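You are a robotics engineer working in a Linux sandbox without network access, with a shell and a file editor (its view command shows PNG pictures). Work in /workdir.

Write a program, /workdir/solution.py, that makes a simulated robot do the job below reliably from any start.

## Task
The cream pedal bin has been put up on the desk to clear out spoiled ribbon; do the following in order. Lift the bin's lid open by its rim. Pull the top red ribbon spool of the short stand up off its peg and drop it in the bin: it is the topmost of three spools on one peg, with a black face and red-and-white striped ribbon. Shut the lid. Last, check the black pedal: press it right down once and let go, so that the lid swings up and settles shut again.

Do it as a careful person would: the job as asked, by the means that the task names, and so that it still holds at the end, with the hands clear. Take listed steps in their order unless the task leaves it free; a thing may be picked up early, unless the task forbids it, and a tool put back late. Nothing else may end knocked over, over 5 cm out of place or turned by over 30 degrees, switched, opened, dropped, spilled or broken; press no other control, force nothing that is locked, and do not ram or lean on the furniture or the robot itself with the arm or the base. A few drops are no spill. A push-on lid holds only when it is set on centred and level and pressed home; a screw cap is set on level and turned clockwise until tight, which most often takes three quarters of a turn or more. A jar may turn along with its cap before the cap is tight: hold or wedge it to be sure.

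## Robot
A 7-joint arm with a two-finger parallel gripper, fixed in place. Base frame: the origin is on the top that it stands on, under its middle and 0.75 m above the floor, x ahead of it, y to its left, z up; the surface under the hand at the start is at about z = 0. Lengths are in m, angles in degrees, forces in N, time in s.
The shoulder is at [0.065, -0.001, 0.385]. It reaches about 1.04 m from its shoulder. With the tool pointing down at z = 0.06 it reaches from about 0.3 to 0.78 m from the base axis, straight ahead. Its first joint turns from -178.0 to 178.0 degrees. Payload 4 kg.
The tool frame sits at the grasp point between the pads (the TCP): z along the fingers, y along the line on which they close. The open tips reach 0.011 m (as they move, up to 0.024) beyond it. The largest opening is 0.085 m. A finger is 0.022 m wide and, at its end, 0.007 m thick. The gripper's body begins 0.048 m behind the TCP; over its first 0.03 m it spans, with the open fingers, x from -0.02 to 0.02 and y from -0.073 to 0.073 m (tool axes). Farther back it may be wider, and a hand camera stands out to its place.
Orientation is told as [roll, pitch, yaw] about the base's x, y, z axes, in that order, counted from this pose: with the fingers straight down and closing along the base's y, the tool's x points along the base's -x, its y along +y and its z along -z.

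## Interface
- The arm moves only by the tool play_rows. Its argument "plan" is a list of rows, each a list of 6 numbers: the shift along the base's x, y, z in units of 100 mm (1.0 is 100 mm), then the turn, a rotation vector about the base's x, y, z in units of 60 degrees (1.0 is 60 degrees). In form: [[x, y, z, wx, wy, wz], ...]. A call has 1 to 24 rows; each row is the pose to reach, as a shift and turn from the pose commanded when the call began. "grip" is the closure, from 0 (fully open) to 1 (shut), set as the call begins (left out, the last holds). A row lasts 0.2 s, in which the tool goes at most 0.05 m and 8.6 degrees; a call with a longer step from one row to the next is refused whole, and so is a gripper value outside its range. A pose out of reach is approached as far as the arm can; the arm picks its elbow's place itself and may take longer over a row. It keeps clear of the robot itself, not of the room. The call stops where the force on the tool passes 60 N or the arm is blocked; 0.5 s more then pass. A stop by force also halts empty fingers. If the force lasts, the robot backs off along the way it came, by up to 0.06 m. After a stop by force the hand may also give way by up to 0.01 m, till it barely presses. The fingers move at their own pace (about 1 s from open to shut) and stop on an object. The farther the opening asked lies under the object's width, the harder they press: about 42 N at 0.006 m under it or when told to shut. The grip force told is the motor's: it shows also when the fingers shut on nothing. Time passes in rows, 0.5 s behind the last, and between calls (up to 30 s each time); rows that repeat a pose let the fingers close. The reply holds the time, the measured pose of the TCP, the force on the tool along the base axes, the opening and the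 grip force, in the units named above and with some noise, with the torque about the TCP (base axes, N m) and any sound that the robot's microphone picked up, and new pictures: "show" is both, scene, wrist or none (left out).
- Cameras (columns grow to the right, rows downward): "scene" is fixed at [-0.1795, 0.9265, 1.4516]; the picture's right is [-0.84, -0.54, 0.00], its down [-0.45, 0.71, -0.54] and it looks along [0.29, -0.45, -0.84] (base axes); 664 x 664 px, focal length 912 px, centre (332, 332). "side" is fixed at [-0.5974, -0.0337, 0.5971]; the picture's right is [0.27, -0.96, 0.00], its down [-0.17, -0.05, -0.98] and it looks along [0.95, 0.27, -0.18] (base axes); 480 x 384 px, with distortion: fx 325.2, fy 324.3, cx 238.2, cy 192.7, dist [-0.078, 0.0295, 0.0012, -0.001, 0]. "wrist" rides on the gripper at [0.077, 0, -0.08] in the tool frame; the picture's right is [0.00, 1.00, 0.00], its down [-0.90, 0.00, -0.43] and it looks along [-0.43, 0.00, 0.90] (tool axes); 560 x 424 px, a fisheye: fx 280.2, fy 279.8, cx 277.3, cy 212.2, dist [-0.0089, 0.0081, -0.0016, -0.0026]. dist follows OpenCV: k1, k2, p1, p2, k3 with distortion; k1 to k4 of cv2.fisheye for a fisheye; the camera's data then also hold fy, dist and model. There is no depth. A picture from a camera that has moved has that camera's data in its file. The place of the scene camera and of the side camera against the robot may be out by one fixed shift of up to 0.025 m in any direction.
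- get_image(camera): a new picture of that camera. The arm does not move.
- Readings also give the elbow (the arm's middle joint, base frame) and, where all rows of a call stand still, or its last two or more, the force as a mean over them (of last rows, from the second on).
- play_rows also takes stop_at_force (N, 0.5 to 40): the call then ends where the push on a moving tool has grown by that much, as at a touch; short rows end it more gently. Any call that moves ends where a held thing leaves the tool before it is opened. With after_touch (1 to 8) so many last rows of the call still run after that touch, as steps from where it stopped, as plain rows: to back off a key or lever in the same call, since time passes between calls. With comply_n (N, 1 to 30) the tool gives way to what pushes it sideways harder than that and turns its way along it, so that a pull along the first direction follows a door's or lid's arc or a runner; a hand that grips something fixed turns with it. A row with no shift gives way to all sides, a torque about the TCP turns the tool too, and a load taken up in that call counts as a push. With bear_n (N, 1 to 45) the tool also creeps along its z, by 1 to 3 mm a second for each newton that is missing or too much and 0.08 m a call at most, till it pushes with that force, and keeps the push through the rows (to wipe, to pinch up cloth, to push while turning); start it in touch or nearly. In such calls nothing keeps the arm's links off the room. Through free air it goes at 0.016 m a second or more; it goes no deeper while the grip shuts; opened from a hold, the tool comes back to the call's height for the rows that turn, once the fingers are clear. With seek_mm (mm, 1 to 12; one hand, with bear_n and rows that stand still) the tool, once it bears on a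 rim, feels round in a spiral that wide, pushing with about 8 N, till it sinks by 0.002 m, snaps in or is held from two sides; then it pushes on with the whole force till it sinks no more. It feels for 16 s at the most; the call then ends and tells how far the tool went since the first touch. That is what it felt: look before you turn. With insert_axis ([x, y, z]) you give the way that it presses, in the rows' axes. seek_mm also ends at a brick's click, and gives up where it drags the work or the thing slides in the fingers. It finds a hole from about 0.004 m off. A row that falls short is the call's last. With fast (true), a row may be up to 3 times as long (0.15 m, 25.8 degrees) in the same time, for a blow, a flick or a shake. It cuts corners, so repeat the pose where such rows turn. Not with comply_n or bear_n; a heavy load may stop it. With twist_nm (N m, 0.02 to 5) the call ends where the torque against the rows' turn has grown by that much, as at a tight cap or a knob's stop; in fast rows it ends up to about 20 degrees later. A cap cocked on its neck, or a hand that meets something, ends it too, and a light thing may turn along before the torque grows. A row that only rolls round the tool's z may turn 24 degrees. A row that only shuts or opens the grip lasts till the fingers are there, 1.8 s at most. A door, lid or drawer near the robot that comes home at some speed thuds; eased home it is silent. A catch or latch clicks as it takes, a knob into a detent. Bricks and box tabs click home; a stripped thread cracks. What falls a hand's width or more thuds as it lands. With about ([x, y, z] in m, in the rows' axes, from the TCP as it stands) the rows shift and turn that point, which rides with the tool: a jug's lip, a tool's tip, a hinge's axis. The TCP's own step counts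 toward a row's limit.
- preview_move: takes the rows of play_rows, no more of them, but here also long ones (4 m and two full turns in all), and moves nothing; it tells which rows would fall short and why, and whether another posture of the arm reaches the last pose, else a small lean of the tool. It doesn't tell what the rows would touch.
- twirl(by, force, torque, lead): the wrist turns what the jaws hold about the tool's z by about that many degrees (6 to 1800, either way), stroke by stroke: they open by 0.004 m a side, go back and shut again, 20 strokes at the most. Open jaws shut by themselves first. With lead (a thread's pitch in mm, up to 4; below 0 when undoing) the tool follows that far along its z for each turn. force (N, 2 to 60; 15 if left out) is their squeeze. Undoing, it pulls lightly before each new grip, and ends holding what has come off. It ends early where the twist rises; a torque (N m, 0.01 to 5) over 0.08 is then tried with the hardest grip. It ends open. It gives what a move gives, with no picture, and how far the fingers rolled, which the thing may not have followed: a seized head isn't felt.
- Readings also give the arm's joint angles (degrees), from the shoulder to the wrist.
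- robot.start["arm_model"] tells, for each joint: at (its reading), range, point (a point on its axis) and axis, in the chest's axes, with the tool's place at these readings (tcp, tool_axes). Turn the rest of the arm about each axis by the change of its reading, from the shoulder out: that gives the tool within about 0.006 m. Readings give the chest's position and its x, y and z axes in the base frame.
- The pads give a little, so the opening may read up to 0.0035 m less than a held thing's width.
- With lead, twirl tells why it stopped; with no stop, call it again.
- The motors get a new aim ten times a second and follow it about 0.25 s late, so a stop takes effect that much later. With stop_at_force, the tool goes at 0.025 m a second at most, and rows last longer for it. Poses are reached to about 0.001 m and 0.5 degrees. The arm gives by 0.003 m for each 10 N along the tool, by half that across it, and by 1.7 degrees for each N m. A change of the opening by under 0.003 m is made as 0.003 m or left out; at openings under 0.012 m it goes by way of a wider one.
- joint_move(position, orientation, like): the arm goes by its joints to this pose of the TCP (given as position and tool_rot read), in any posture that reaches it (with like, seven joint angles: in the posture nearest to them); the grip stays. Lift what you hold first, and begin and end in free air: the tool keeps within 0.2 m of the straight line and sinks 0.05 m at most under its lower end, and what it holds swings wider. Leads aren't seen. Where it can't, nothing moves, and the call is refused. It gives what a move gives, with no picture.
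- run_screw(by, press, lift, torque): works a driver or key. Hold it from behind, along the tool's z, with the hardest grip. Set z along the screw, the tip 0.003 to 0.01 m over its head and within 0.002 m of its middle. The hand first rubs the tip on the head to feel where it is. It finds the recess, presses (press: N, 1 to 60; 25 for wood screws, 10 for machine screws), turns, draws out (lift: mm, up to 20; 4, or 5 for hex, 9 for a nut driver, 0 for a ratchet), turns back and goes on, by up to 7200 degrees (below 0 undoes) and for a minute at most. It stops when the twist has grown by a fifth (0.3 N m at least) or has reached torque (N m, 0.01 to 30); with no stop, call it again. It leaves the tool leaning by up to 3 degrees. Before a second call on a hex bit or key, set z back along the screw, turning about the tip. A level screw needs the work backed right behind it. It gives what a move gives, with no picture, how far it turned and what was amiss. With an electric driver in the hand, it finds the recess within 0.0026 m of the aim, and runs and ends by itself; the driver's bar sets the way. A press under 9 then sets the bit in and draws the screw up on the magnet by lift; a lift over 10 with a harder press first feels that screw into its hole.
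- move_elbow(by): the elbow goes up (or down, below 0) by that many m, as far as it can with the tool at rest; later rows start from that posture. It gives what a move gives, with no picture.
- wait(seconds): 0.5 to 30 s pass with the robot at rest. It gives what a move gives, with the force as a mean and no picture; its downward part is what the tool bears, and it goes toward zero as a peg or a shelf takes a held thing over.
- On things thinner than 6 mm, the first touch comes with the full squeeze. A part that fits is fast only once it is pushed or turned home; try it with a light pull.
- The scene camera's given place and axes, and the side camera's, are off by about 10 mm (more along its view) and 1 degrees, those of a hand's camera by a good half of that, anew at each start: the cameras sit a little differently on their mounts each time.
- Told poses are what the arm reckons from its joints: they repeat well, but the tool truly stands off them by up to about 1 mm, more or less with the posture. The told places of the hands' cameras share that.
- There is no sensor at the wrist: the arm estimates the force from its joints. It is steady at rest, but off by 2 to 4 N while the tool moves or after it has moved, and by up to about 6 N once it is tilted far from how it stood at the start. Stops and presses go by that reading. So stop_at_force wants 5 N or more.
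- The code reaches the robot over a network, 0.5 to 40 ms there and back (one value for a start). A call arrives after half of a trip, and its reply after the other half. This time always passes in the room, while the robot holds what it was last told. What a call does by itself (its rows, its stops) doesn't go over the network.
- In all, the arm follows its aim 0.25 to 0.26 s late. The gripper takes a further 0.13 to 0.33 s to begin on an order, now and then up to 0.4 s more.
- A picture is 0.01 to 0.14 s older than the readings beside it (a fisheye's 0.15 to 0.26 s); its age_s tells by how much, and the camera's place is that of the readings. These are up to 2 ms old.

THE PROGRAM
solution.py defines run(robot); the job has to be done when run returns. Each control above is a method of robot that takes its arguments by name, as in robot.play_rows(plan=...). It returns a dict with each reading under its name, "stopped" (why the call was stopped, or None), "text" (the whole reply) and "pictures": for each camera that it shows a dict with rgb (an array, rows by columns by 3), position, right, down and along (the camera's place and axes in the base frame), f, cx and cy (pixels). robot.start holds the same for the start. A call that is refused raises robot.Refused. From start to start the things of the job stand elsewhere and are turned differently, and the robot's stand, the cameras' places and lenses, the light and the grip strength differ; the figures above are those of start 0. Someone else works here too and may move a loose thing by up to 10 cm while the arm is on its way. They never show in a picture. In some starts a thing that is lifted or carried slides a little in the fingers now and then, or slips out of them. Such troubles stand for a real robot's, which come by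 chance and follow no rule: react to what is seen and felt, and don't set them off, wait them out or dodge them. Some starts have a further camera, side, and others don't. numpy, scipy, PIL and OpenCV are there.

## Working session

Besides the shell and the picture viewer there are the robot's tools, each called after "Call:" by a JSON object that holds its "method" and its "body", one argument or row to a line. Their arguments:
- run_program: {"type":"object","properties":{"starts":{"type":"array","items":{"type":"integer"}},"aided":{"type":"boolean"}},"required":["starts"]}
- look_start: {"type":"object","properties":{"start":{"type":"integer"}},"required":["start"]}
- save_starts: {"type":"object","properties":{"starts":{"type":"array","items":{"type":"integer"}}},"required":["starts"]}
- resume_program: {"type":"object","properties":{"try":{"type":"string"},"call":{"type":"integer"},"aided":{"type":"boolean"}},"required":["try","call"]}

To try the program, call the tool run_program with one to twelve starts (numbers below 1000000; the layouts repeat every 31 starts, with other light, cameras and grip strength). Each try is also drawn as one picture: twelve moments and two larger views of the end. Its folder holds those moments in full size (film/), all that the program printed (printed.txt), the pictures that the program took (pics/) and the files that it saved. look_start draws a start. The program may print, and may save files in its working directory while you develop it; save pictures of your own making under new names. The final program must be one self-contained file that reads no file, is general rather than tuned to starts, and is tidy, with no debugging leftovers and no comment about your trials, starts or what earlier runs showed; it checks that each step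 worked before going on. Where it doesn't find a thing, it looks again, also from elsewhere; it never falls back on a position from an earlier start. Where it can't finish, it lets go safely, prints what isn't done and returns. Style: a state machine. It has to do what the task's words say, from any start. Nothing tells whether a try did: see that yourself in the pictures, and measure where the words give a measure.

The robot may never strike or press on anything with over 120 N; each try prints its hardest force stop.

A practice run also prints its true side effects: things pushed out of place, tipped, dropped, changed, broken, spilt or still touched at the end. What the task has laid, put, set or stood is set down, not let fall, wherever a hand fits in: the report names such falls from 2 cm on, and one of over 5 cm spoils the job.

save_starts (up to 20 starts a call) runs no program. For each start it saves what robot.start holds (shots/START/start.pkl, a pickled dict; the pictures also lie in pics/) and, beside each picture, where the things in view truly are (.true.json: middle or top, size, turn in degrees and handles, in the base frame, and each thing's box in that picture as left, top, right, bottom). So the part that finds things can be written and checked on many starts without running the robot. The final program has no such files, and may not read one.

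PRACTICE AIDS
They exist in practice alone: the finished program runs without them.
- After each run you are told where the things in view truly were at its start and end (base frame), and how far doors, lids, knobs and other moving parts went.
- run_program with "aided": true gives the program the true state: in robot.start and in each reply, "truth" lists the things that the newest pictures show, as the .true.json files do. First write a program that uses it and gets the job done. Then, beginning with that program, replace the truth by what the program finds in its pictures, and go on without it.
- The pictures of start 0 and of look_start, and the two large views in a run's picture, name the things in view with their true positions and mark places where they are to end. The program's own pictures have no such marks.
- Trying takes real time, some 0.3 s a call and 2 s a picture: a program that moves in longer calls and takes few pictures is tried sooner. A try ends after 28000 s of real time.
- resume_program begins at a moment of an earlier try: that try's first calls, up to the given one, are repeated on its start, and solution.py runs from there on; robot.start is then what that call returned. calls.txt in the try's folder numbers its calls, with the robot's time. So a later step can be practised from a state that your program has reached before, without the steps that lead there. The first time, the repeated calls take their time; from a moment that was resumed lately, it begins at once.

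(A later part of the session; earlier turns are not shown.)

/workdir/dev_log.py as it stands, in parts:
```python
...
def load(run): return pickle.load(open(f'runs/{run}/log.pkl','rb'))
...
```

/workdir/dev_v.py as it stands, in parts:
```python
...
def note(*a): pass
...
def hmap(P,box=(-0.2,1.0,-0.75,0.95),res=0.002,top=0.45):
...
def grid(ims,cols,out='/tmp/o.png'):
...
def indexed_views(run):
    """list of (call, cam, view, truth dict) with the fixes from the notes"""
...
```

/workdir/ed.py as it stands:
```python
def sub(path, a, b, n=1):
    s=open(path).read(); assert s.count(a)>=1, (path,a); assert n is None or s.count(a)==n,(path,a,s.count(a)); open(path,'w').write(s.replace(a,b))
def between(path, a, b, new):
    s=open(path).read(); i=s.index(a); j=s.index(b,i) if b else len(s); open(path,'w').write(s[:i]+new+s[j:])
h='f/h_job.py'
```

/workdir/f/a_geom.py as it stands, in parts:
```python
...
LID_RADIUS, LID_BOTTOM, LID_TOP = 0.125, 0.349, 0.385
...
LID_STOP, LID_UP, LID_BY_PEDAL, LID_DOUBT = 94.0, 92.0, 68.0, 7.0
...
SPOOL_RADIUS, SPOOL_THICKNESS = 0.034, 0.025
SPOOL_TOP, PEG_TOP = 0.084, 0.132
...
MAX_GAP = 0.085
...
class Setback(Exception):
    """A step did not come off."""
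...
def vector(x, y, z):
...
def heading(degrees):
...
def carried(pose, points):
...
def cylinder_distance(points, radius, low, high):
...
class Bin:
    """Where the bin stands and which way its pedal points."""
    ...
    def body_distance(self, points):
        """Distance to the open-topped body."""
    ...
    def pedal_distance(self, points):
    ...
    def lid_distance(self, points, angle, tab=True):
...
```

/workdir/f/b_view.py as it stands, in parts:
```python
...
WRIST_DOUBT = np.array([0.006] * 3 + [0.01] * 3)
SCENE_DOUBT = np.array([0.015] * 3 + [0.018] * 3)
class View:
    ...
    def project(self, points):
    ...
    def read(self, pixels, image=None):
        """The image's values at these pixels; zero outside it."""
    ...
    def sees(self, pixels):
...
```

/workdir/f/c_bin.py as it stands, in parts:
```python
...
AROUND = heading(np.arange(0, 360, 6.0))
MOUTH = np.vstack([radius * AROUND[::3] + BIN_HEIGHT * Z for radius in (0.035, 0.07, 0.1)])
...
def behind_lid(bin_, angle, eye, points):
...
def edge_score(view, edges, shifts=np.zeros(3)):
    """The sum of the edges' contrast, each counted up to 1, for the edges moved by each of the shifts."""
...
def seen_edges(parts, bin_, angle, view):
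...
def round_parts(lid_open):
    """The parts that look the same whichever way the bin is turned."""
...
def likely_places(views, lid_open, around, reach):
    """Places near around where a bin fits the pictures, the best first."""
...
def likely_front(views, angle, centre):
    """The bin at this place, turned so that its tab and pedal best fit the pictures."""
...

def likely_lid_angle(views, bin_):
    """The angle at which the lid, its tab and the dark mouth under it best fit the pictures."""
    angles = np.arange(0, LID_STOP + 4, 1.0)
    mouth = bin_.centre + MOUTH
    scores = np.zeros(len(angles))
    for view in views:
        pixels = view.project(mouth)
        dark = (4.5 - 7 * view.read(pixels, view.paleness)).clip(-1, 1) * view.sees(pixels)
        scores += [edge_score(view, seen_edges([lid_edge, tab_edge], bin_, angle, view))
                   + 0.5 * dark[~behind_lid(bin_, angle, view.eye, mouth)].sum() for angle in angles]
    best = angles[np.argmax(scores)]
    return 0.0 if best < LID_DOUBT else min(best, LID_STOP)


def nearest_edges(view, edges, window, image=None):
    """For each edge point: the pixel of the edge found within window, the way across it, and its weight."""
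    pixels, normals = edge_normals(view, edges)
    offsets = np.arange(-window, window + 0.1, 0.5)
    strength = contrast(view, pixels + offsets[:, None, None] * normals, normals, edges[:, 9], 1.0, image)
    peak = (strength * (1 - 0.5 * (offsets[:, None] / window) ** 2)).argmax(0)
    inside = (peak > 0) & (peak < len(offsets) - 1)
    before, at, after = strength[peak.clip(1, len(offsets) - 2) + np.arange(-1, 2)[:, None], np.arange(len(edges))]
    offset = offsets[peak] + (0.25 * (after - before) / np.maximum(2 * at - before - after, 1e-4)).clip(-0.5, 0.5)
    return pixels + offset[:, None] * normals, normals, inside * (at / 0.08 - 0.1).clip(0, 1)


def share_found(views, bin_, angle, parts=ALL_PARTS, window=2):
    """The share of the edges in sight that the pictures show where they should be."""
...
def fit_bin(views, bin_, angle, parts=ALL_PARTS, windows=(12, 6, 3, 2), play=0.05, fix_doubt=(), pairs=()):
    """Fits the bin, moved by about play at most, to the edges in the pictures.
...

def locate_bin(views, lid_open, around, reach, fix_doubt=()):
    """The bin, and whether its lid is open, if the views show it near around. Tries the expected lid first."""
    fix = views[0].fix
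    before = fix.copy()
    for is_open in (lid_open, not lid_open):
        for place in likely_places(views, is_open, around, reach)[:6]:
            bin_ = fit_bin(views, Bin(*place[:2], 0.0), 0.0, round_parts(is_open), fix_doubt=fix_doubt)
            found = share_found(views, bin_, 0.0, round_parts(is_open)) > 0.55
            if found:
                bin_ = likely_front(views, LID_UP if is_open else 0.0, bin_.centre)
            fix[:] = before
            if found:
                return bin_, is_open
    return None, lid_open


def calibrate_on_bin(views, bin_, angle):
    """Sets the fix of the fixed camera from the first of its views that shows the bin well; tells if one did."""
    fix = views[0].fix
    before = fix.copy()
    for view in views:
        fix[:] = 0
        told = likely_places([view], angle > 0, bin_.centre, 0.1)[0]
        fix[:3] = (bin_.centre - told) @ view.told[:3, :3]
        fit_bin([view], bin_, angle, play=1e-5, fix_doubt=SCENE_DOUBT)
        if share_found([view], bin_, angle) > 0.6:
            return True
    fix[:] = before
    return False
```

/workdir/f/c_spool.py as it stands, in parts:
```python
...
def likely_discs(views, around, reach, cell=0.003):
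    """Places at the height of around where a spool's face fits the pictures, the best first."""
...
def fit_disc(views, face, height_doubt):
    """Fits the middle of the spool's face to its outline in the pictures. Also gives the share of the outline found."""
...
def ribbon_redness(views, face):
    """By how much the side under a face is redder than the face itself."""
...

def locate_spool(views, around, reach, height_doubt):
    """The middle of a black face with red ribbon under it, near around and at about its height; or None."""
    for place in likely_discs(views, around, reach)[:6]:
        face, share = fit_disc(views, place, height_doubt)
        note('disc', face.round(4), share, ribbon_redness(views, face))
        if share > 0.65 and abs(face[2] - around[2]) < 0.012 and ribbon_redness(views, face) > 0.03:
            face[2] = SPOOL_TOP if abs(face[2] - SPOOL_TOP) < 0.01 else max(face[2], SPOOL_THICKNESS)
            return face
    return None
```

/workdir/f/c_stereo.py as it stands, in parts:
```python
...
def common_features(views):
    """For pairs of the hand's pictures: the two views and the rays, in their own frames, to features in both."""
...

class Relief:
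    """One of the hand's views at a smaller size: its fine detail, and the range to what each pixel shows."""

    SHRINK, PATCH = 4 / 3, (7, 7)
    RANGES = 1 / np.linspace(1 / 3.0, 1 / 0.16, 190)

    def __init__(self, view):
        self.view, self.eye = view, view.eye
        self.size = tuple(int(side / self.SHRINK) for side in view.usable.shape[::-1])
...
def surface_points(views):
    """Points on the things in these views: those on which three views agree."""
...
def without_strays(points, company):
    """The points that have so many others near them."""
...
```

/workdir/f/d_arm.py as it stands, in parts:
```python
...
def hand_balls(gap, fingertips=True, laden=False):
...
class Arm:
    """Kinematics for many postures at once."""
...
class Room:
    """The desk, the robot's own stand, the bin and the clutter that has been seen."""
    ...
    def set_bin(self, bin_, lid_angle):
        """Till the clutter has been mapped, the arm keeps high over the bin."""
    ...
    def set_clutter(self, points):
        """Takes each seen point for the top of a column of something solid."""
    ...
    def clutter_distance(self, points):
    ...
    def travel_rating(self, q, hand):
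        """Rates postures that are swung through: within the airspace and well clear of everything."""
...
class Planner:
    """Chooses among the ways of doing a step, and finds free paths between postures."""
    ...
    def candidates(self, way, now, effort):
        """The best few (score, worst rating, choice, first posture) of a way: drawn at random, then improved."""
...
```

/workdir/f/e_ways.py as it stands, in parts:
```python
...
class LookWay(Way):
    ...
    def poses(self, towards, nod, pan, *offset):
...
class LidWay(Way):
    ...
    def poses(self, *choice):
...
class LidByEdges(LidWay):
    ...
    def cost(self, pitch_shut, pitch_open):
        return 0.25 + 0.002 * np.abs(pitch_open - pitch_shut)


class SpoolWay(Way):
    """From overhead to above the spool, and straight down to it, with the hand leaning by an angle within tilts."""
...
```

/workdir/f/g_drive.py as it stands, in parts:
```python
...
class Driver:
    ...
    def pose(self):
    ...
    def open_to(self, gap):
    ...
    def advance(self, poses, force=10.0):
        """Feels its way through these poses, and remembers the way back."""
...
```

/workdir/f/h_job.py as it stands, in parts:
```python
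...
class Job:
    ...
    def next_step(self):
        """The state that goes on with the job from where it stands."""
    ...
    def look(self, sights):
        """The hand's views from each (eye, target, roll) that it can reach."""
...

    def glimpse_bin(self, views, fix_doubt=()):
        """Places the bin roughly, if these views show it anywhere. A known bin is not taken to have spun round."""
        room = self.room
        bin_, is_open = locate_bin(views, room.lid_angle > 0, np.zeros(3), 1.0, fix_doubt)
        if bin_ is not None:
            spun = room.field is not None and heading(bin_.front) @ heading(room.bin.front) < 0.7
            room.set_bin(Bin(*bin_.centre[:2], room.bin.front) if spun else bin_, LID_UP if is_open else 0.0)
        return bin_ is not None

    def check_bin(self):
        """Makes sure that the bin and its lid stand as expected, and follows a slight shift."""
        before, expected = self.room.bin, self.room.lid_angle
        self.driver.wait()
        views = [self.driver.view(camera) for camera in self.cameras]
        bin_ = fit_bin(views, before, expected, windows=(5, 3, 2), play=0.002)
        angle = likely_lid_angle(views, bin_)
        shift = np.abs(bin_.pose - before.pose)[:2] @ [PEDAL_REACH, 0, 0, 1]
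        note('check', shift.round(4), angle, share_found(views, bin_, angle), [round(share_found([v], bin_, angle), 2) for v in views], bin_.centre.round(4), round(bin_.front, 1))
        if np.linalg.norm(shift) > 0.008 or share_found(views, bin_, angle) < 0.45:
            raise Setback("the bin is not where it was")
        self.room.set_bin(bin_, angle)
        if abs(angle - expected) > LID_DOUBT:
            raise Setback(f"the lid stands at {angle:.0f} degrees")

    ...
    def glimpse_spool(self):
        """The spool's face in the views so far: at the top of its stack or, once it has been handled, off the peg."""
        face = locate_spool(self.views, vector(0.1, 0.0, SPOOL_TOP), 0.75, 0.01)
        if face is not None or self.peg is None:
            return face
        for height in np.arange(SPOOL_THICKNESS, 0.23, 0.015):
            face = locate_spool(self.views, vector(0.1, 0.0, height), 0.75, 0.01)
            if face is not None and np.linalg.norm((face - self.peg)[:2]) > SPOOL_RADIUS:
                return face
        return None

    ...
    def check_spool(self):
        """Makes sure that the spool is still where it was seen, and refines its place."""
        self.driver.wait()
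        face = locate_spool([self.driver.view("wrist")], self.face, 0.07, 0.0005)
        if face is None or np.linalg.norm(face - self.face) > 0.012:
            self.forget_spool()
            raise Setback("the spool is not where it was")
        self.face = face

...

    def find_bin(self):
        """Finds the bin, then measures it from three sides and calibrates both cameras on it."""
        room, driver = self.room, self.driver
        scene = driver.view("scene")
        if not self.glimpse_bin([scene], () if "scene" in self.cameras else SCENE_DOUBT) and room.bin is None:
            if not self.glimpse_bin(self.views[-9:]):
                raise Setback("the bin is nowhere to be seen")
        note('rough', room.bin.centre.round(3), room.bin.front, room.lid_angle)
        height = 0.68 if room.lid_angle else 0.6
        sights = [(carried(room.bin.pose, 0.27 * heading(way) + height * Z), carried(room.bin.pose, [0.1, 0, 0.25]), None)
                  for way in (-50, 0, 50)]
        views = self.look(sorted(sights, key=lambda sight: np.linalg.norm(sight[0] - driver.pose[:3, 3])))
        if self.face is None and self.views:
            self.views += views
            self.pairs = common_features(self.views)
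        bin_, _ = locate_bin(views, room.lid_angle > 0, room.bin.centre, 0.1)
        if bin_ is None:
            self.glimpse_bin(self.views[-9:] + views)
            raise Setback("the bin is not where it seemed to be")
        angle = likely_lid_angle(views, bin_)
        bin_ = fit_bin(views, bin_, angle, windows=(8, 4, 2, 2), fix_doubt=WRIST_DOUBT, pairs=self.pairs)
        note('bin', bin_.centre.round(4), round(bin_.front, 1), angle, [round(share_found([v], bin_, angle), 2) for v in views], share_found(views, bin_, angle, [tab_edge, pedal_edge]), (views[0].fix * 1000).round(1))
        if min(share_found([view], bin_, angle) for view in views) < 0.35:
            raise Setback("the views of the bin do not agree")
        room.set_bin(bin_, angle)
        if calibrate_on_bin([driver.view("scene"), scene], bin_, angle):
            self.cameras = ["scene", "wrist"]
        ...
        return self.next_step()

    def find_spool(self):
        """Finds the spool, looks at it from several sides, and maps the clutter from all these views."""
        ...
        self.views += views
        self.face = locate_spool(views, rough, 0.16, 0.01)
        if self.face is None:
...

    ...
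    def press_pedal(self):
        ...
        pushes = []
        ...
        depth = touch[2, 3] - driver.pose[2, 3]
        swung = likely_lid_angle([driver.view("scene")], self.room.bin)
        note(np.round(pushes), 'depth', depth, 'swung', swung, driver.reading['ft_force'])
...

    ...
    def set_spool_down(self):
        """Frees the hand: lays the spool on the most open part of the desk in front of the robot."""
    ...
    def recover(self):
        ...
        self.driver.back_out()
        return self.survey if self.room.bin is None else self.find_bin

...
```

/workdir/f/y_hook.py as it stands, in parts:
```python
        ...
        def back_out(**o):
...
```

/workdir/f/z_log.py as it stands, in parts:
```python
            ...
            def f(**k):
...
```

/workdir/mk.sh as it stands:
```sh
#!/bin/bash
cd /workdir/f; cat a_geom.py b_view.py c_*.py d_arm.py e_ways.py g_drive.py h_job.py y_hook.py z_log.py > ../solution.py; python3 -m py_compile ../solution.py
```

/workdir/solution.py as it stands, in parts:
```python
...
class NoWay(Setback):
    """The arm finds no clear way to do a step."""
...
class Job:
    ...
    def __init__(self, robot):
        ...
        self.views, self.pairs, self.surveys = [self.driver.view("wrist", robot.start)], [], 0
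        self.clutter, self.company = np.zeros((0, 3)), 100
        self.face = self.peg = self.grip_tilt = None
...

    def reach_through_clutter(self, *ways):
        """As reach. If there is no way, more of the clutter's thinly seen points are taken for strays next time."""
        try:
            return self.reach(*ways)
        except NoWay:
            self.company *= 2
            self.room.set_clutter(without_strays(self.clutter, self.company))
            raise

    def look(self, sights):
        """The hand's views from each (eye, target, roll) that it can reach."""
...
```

View /workdir/start0/pics/000_scene.png

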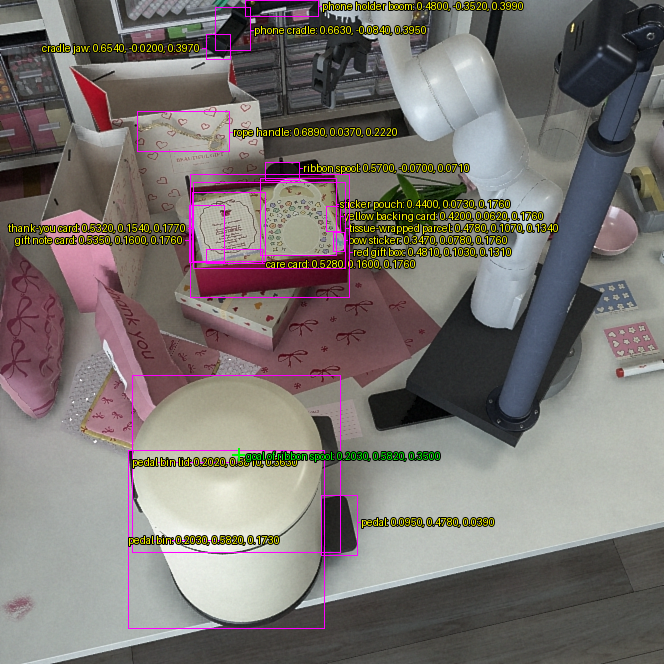

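```bash
cd /workdir; export OMP_NUM_THREADS=1; cp -r f old/f_ctx4; cat > /tmp/e.py <<'E'
from ed import *
b='f/c_bin.py'; s='f/c_spool.py'
between(b,'def likely_lid_angle','def nearest_edges','''def likely_lid_angle(views, bin_, expected):
    """The angle at which the lid, its tab and the dark mouth under it best fit the pictures; in doubt, the expected."""
    angles = np.arange(0, LID_STOP + 4, 1.0)
    mouth = bin_.centre + MOUTH
    scores = 8 * np.exp(-((angles - expected) / LID_DOUBT) ** 2)
    for view in views:
        pixels = view.project(mouth)
        dark = (4.5 - 7 * view.read(pixels, view.paleness)).clip(-1, 1) * view.sees(pixels)
        for k, angle in enumerate(angles):
            edges = seen_edges([lid_edge, tab_edge], bin_, angle, view)
            uncovered = ~behind_lid(bin_, angle, view.eye, mouth)
            scores[k] += edge_score(view, edges) - 0.4 * len(edges) + 0.5 * dark[uncovered].sum()
    best = angles[np.argmax(scores)]
    return 0.0 if best < LID_DOUBT else min(best, LID_STOP)


''')
between(b,'def locate_bin','def calibrate_on_bin','''def locate_bin(views, lid_angles, around, reach, fix_doubt=()):
    """The bin, if the views show it near around, and the first of these lid angles (shut or up) that suits them."""
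    fix = views[0].fix
    before = fix.copy()
    for angle in lid_angles:
        parts = round_parts(angle > 0)
        for place in likely_places(views, angle > 0, around, reach)[:6]:
            bin_ = fit_bin(views, Bin(*place[:2], 0.0), 0.0, parts, fix_doubt=fix_doubt)
            bin_ = likely_front(views, angle, bin_.centre) if share_found(views, bin_, 0.0, parts) > 0.55 else None
            fix[:] = before
            if bin_ is not None:
                return bin_, angle
    return None, None


''')
between(s,'def locate_spool',None,'''def shows_hub(views, face):
    """Tells whether any view shows a dark hole in the middle of a face."""
    return any(view.read(view.project(face + 0.002 * AROUND)).mean()
               < 0.8 * view.read(view.project(face + 0.02 * AROUND)).mean()
               for view in views if view.sees(view.project(face)))


def black_faces(views, around, reach, height_doubt):
    """The middles of level black faces of the spool's size, near around and at about its height."""
    for place in likely_discs(views, around, reach)[:6]:
        face, share = fit_disc(views, place, height_doubt)
        note('disc', face.round(4), share, ribbon_redness(views, face))
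        if share > 0.65 and abs(face[2] - around[2]) < 0.012:
            face[2] = SPOOL_TOP if abs(face[2] - SPOOL_TOP) < 0.01 else max(face[2], SPOOL_THICKNESS)
            yield face


def locate_spool(views, around, reach):
    """The first such face with red ribbon under it or, if it is not on the stack, with an empty hub; or None."""
    return next((face for face in black_faces(views, around, reach, 0.01)
                 if ribbon_redness(views, face) > 0.03 or face[2] != SPOOL_TOP and shows_hub(views, face)), None)

''')
sub('f/e_ways.py','return 0.25 + 0.002','return 0.45 + 0.002')
between(h,'    def glimpse_bin','    def check_bin','''    def lid_guesses(self):
        """Till the desk has been mapped the lid is untouched. After that it may be up or shut, the likelier first."""
        return [0.0] if self.room.field is None else [LID_UP, 0.0] if self.room.lid_angle else [0.0, LID_UP]

    def glimpse_bin(self, views, fix_doubt=()):
        """Places the bin roughly, if these views show it. Once the desk is mapped, it can only have moved a little."""
        room = self.room
        known = room.field is not None
        around, reach = (room.bin.centre, 0.1) if known else (np.zeros(3), 1.0)
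        bin_, angle = locate_bin(views, self.lid_guesses(), around, reach, fix_doubt)
        if bin_ is not None:
            spun = known and heading(bin_.front) @ heading(room.bin.front) < 0.7
            room.set_bin(Bin(*bin_.centre[:2], room.bin.front) if spun else bin_, max(angle, room.lid_angle))
        return bin_ is not None

    def measure_bin(self):
        """Looks at the bin from three sides, and fits it and the hand's camera. Tells whether the views agree on it."""
        room = self.room
        note('rough', room.bin.centre.round(3), room.bin.front, room.lid_angle)
        eyes = carried(room.bin.pose, 0.27 * heading([-50, 0, 50]) + (0.68 if room.lid_angle else 0.6) * Z)
        eyes = eyes[np.argsort(np.linalg.norm(eyes - self.driver.pose[:3, 3], axis=1))]
        views = self.look([(eye, carried(room.bin.pose, [0.1, 0.0, 0.25]), None) for eye in eyes])
        if self.face is None and self.views:
            self.views += views
            self.pairs = common_features(self.views)
        bin_, angle = locate_bin(views, self.lid_guesses(), room.bin.centre, 0.1)
        if bin_ is None:
            return False
        for windows in ((8, 4), (2, 2)):
            if room.field is not None:
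                angle = likely_lid_angle(views, bin_, angle)
            bin_ = fit_bin(views, bin_, angle, windows=windows, fix_doubt=WRIST_DOUBT, pairs=self.pairs)
        note('bin', bin_.centre.round(4), round(bin_.front, 1), angle, [round(share_found([v], bin_, angle), 2) for v in views], share_found(views, bin_, angle, [tab_edge, pedal_edge]), (views[0].fix * 1000).round(1))
        if min(share_found([view], bin_, angle) for view in views) < 0.35:
            return False
        room.set_bin(bin_, angle)
        return True

''')
sub(h,'angle = likely_lid_angle(views, bin_)\n        shift','angle = likely_lid_angle(views, bin_, expected)\n        shift')
sub(h,'likely_lid_angle([driver.view("scene")], self.room.bin)','likely_lid_angle([driver.view("scene")], self.room.bin, 0.0)')
between(h,'    def find_bin','    def find_spool','''    def find_bin(self):
        """Measures the bin where the fixed camera shows it, or else the hand's. Calibrates the fixed camera on it."""
        room, calibrated = self.room, "scene" in self.cameras
        scene = self.driver.view("scene")
        self.glimpse_bin([scene], () if calibrated else SCENE_DOUBT)
        found = room.bin is not None and self.measure_bin()
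        if not found and room.field is None:
            found = self.glimpse_bin(self.views[-12:]) and self.measure_bin()
        if not found:
            raise Setback("the bin is not to be seen")
        if not calibrated and calibrate_on_bin([self.driver.view("scene"), scene], room.bin, room.lid_angle):
            self.cameras = ["scene", "wrist"]
        note('scene', (scene.fix * 1000).round(), share_found([scene], room.bin, room.lid_angle), len(self.cameras))
        return self.next_step()

''')
sub(h,'return self.survey if self.room.bin is None else self.find_bin','return self.survey if self.room.field is None else self.find_bin')
sub(h,'SPOOL_TOP), 0.75, 0.01)','SPOOL_TOP), 0.75)'); sub(h,'height), 0.75, 0.01)','height), 0.75)'); sub(h,'rough, 0.16, 0.01)','rough, 0.16)')
sub(h,'face = locate_spool([self.driver.view("wrist")], self.face, 0.07, 0.0005)','face = next(black_faces([self.driver.view("wrist")], self.face, 0.07, 0.0005), None)')
E
python3 /tmp/e.py && ./mk.sh; cat > /tmp/t.py <<'E'
exec(open('dev_v.py').read())
L=load('016_start208'); arm=Arm(L[0][2]); room=Room(arm); pl=Planner(room)
room.bin=Bin(0.2416,0.6301,138.4); room.lid_angle=91.; P=pickle.load(open('runs/016_start208/kept.pkl','rb'))['cloud']; room.set_clutter(without_strays(P,100)); room.laden=True
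room.airspace['spool']=(np.array([0.6046,-0.0346,0.084]),0.17,0.44)
q=np.radians(L[89][2]['joint angles']); print(L[89][2]['position'], room.travel_rating(q[None],hand_balls(0.085,laden=True)))
spots = np.vstack([out * heading(np.arange(-60, 61, 5.0)) for out in (0.33, 0.37, 0.41, 0.45)]) + 0.1 * Z
free = np.minimum(room.clutter_distance(spots), room.bin.body_distance(spots) - 0.05)
print(free.reshape(4,-1).round(2))
for k in np.argsort(-free)[:5]:
    face = vector(*spots[k, :2], SPOOL_THICKNESS + 0.003); w=SpoolWay(room,face,(33,33))
    c=pl.candidates(w,q,1); print(face,max(x[1] for x in c))
im=hmap(without_strays(P,100)); cv2.imwrite('/tmp/o.png',im[...,::-1])
E
python3 /tmp/t.py
```

```text
[0.4542, -0.0261, 0.5055] [1.12589346]
[[0.1  0.1  0.09 0.08 0.07 0.07 0.05 0.03 0.01 0.   0.   0.   0.   0.02
  0.04 0.04 0.04 0.05 0.07 0.1  0.1  0.1  0.1  0.1  0.1 ]
 [0.1  0.09 0.08 0.06 0.06 0.05 0.04 0.02 0.01 0.   0.   0.   0.01 0.03
  0.02 0.01 0.   0.03 0.06 0.09 0.1  0.1  0.1  0.1  0.1 ]
 [0.09 0.08 0.07 0.06 0.06 0.06 0.03 0.01 0.   0.01 0.03 0.02 0.01 0.01
  0.   0.01 0.   0.02 0.06 0.08 0.1  0.1  0.1  0.1  0.1 ]
 [0.09 0.08 0.07 0.07 0.07 0.07 0.05 0.03 0.01 0.04 0.03 0.02 0.   0.
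  0.   0.01 0.01 0.01 0.03 0.04 0.07 0.1  0.1  0.09 0.07]]
[ 0.165      -0.28578838  0.028     ] -1.7177362283463031
[0.23334524 0.23334524 0.028     ] 0.6512084561400115
[0.21211991 0.25279467 0.028     ] 0.6512084561400115
[0.165      0.28578838 0.028     ] 0.6512084561400115
[0.25279467 0.21211991 0.028     ] 0.6512084561400115
```

```bash
cd /workdir; export OMP_NUM_THREADS=1; cat > /tmp/e.py <<'E'
from ed import *
between(h,'    def set_spool_down','    def recover','''    def set_spool_down(self):
        """Frees the hand: lays the spool on an open part of the desk in front of the robot."""
        driver, room = self.driver, self.room
        sectors = np.array([out * heading(way) for way in range(-57, 58, 6) for out in (0.33, 0.39, 0.45)])
        sectors = sectors.reshape(5, -1, 3)
        free = np.minimum(room.clutter_distance(sectors + 0.1 * Z), room.bin.body_distance(sectors) - 0.05)
        way, choice = self.reach(*[SpoolWay(room, spots[gaps.argmax()] + (SPOOL_THICKNESS + 0.003) * Z, [self.grip_tilt] * 2)
                                   for spots, gaps in zip(sectors, free)])
        driver.advance(way.poses(*choice)[1:7])
        with suppress(Setback):
            driver.advance(way.poses(*choice)[7:], force=6)
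        driver.open_to(MAX_GAP)
        room.laden, self.face = False, way.face
        driver.back_out()
        return self.next_step()

''')
E
python3 /tmp/e.py && ./mk.sh; cat > /tmp/t.py <<'E'
exec(open('dev_v.py').read())
run='016_start202'
L=load(run); arm=Arm(L[0][2]); room=Room(arm); pl=Planner(room)
IV=indexed_views(run); V=[f() for i,cam,f,T in IV if cam=='wrist' and i<=55]
print(len(V))
room.bin=Bin(0.3107,0.6673,124.3); face=np.array([0.6033,-0.0337,0.084])
points=surface_points(V[-16:])
own = np.minimum.reduce([cylinder_distance(points - room.bin.centre, LID_RADIUS, 0.0, LID_TOP) - 0.025,
                                 room.bin.lid_distance(points, room.lid_angle) - 0.025,
                                 room.bin.pedal_distance(points) - 0.02,
                                 cylinder_distance(points - face, SPOOL_RADIUS, -SPOOL_TOP, 0.0) - 0.015,
                                 cylinder_distance(points - face, 0.005, 0.0, PEG_TOP - SPOOL_TOP) - 0.015])
P=points[own>0]; pickle.dump(P,open('/tmp/P202.pkl','wb'))
room.airspace['spool']=(face,0.17,0.44)
q=np.radians([d for n,k,d in L[:56] if 'joint angles' in d][-1]['joint angles'])
ims=[]
for comp in (100,200):
    Q=without_strays(P,comp); room.set_clutter(Q); ims.append(hmap(Q,top=0.6))
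    print(comp,[round(max(x[1] for x in pl.candidates(kind(room,True,side),q,1)),2) for kind in (LidByFaces,LidByEdges) for side in (1,-1)])
grid(ims,2)
E
python3 /tmp/t.py
```

```text
13
100 [np.float64(-0.06), np.float64(-9.0), np.float64(-9.0), np.float64(-9.0)]
200 [np.float64(1.37), np.float64(-9.0), np.float64(-9.0), np.float64(-9.0)]
```

View /tmp/o.png

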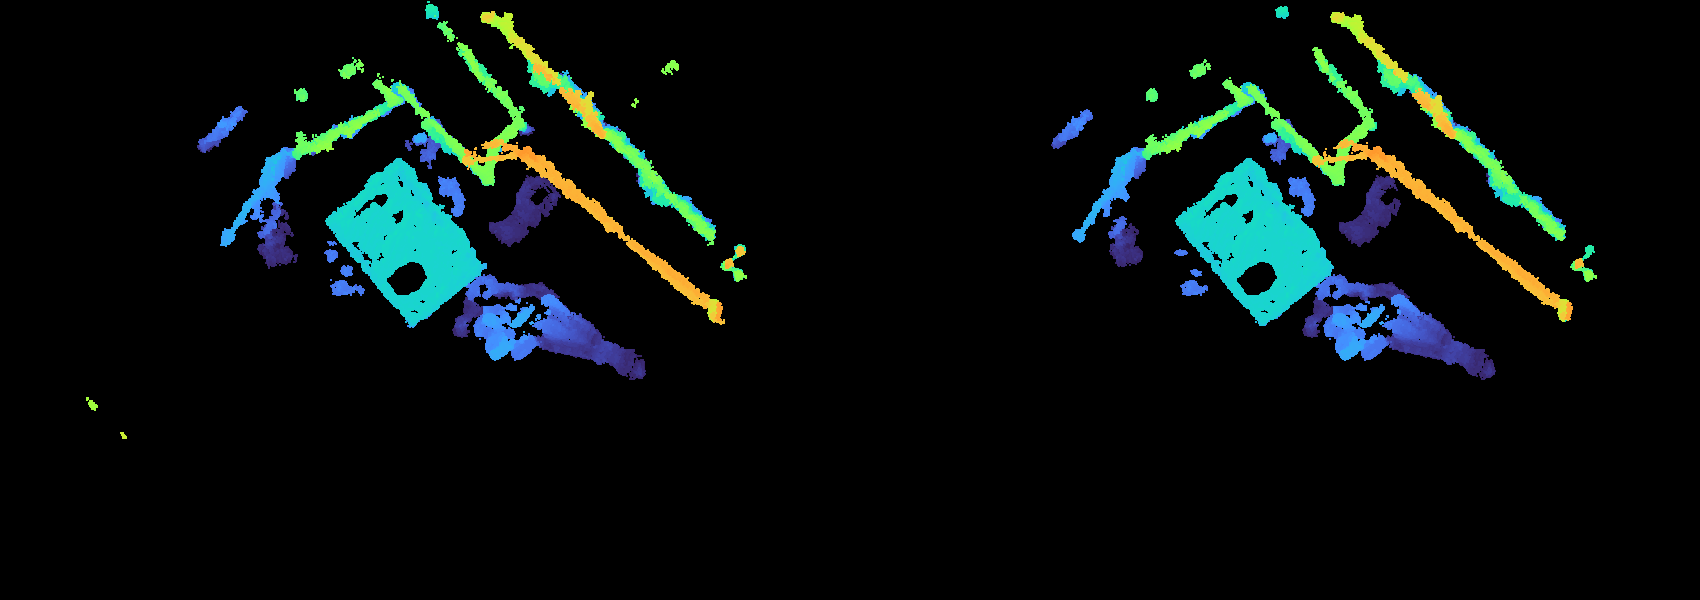

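```bash
cd /workdir; cat > /tmp/e.py <<'E'
from ed import *
between(h,'    def reach_through_clutter','    def look','''    def reach_through_clutter(self, *ways):
        """As reach. While there is no way, more of the clutter's thinly seen points are taken for strays."""
        for company in (COMPANY, 2 * COMPANY, 4 * COMPANY, 8 * COMPANY):
            self.room.set_clutter(without_strays(self.clutter, company))
            with suppress(NoWay):
                note('company', company)
                return self.reach(*ways)
        raise NoWay("the arm finds no clear way to " + ways[0].purpose)

''')
sub(h,'self.clutter, self.company = np.zeros((0, 3)), 100','self.clutter = np.zeros((0, 3))')
sub(h,'without_strays(self.clutter, self.company)','without_strays(self.clutter, COMPANY)')
sub('f/c_stereo.py','''class Relief:''','''# A seen point with fewer others than this near it is taken for a stray.
COMPANY = 100


class Relief:''')
sub(h,'way, choice = self.reach(*[SpoolWay(room, spots[gaps.argmax()] + (SPOOL_THICKNESS + 0.003) * Z, [self.grip_tilt] * 2)\n                                   for spots, gaps in zip(sectors, free)])','faces = sectors[np.arange(5), free.argmax(1)] + (SPOOL_THICKNESS + 0.003) * Z\n        way, choice = self.reach(*[SpoolWay(room, face, [self.grip_tilt] * 2) for face in faces])')
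E
python3 /tmp/e.py && ./mk.sh; grep -n company solution.py
```

```text
669:def without_strays(points, company):
671:    return points[KDTree(points).query(points, [company])[0][:, 0] < 0.025]
1298:        for company in (COMPANY, 2 * COMPANY, 4 * COMPANY, 8 * COMPANY):
1299:            self.room.set_clutter(without_strays(self.clutter, company))
1301:                note('company', company)
```

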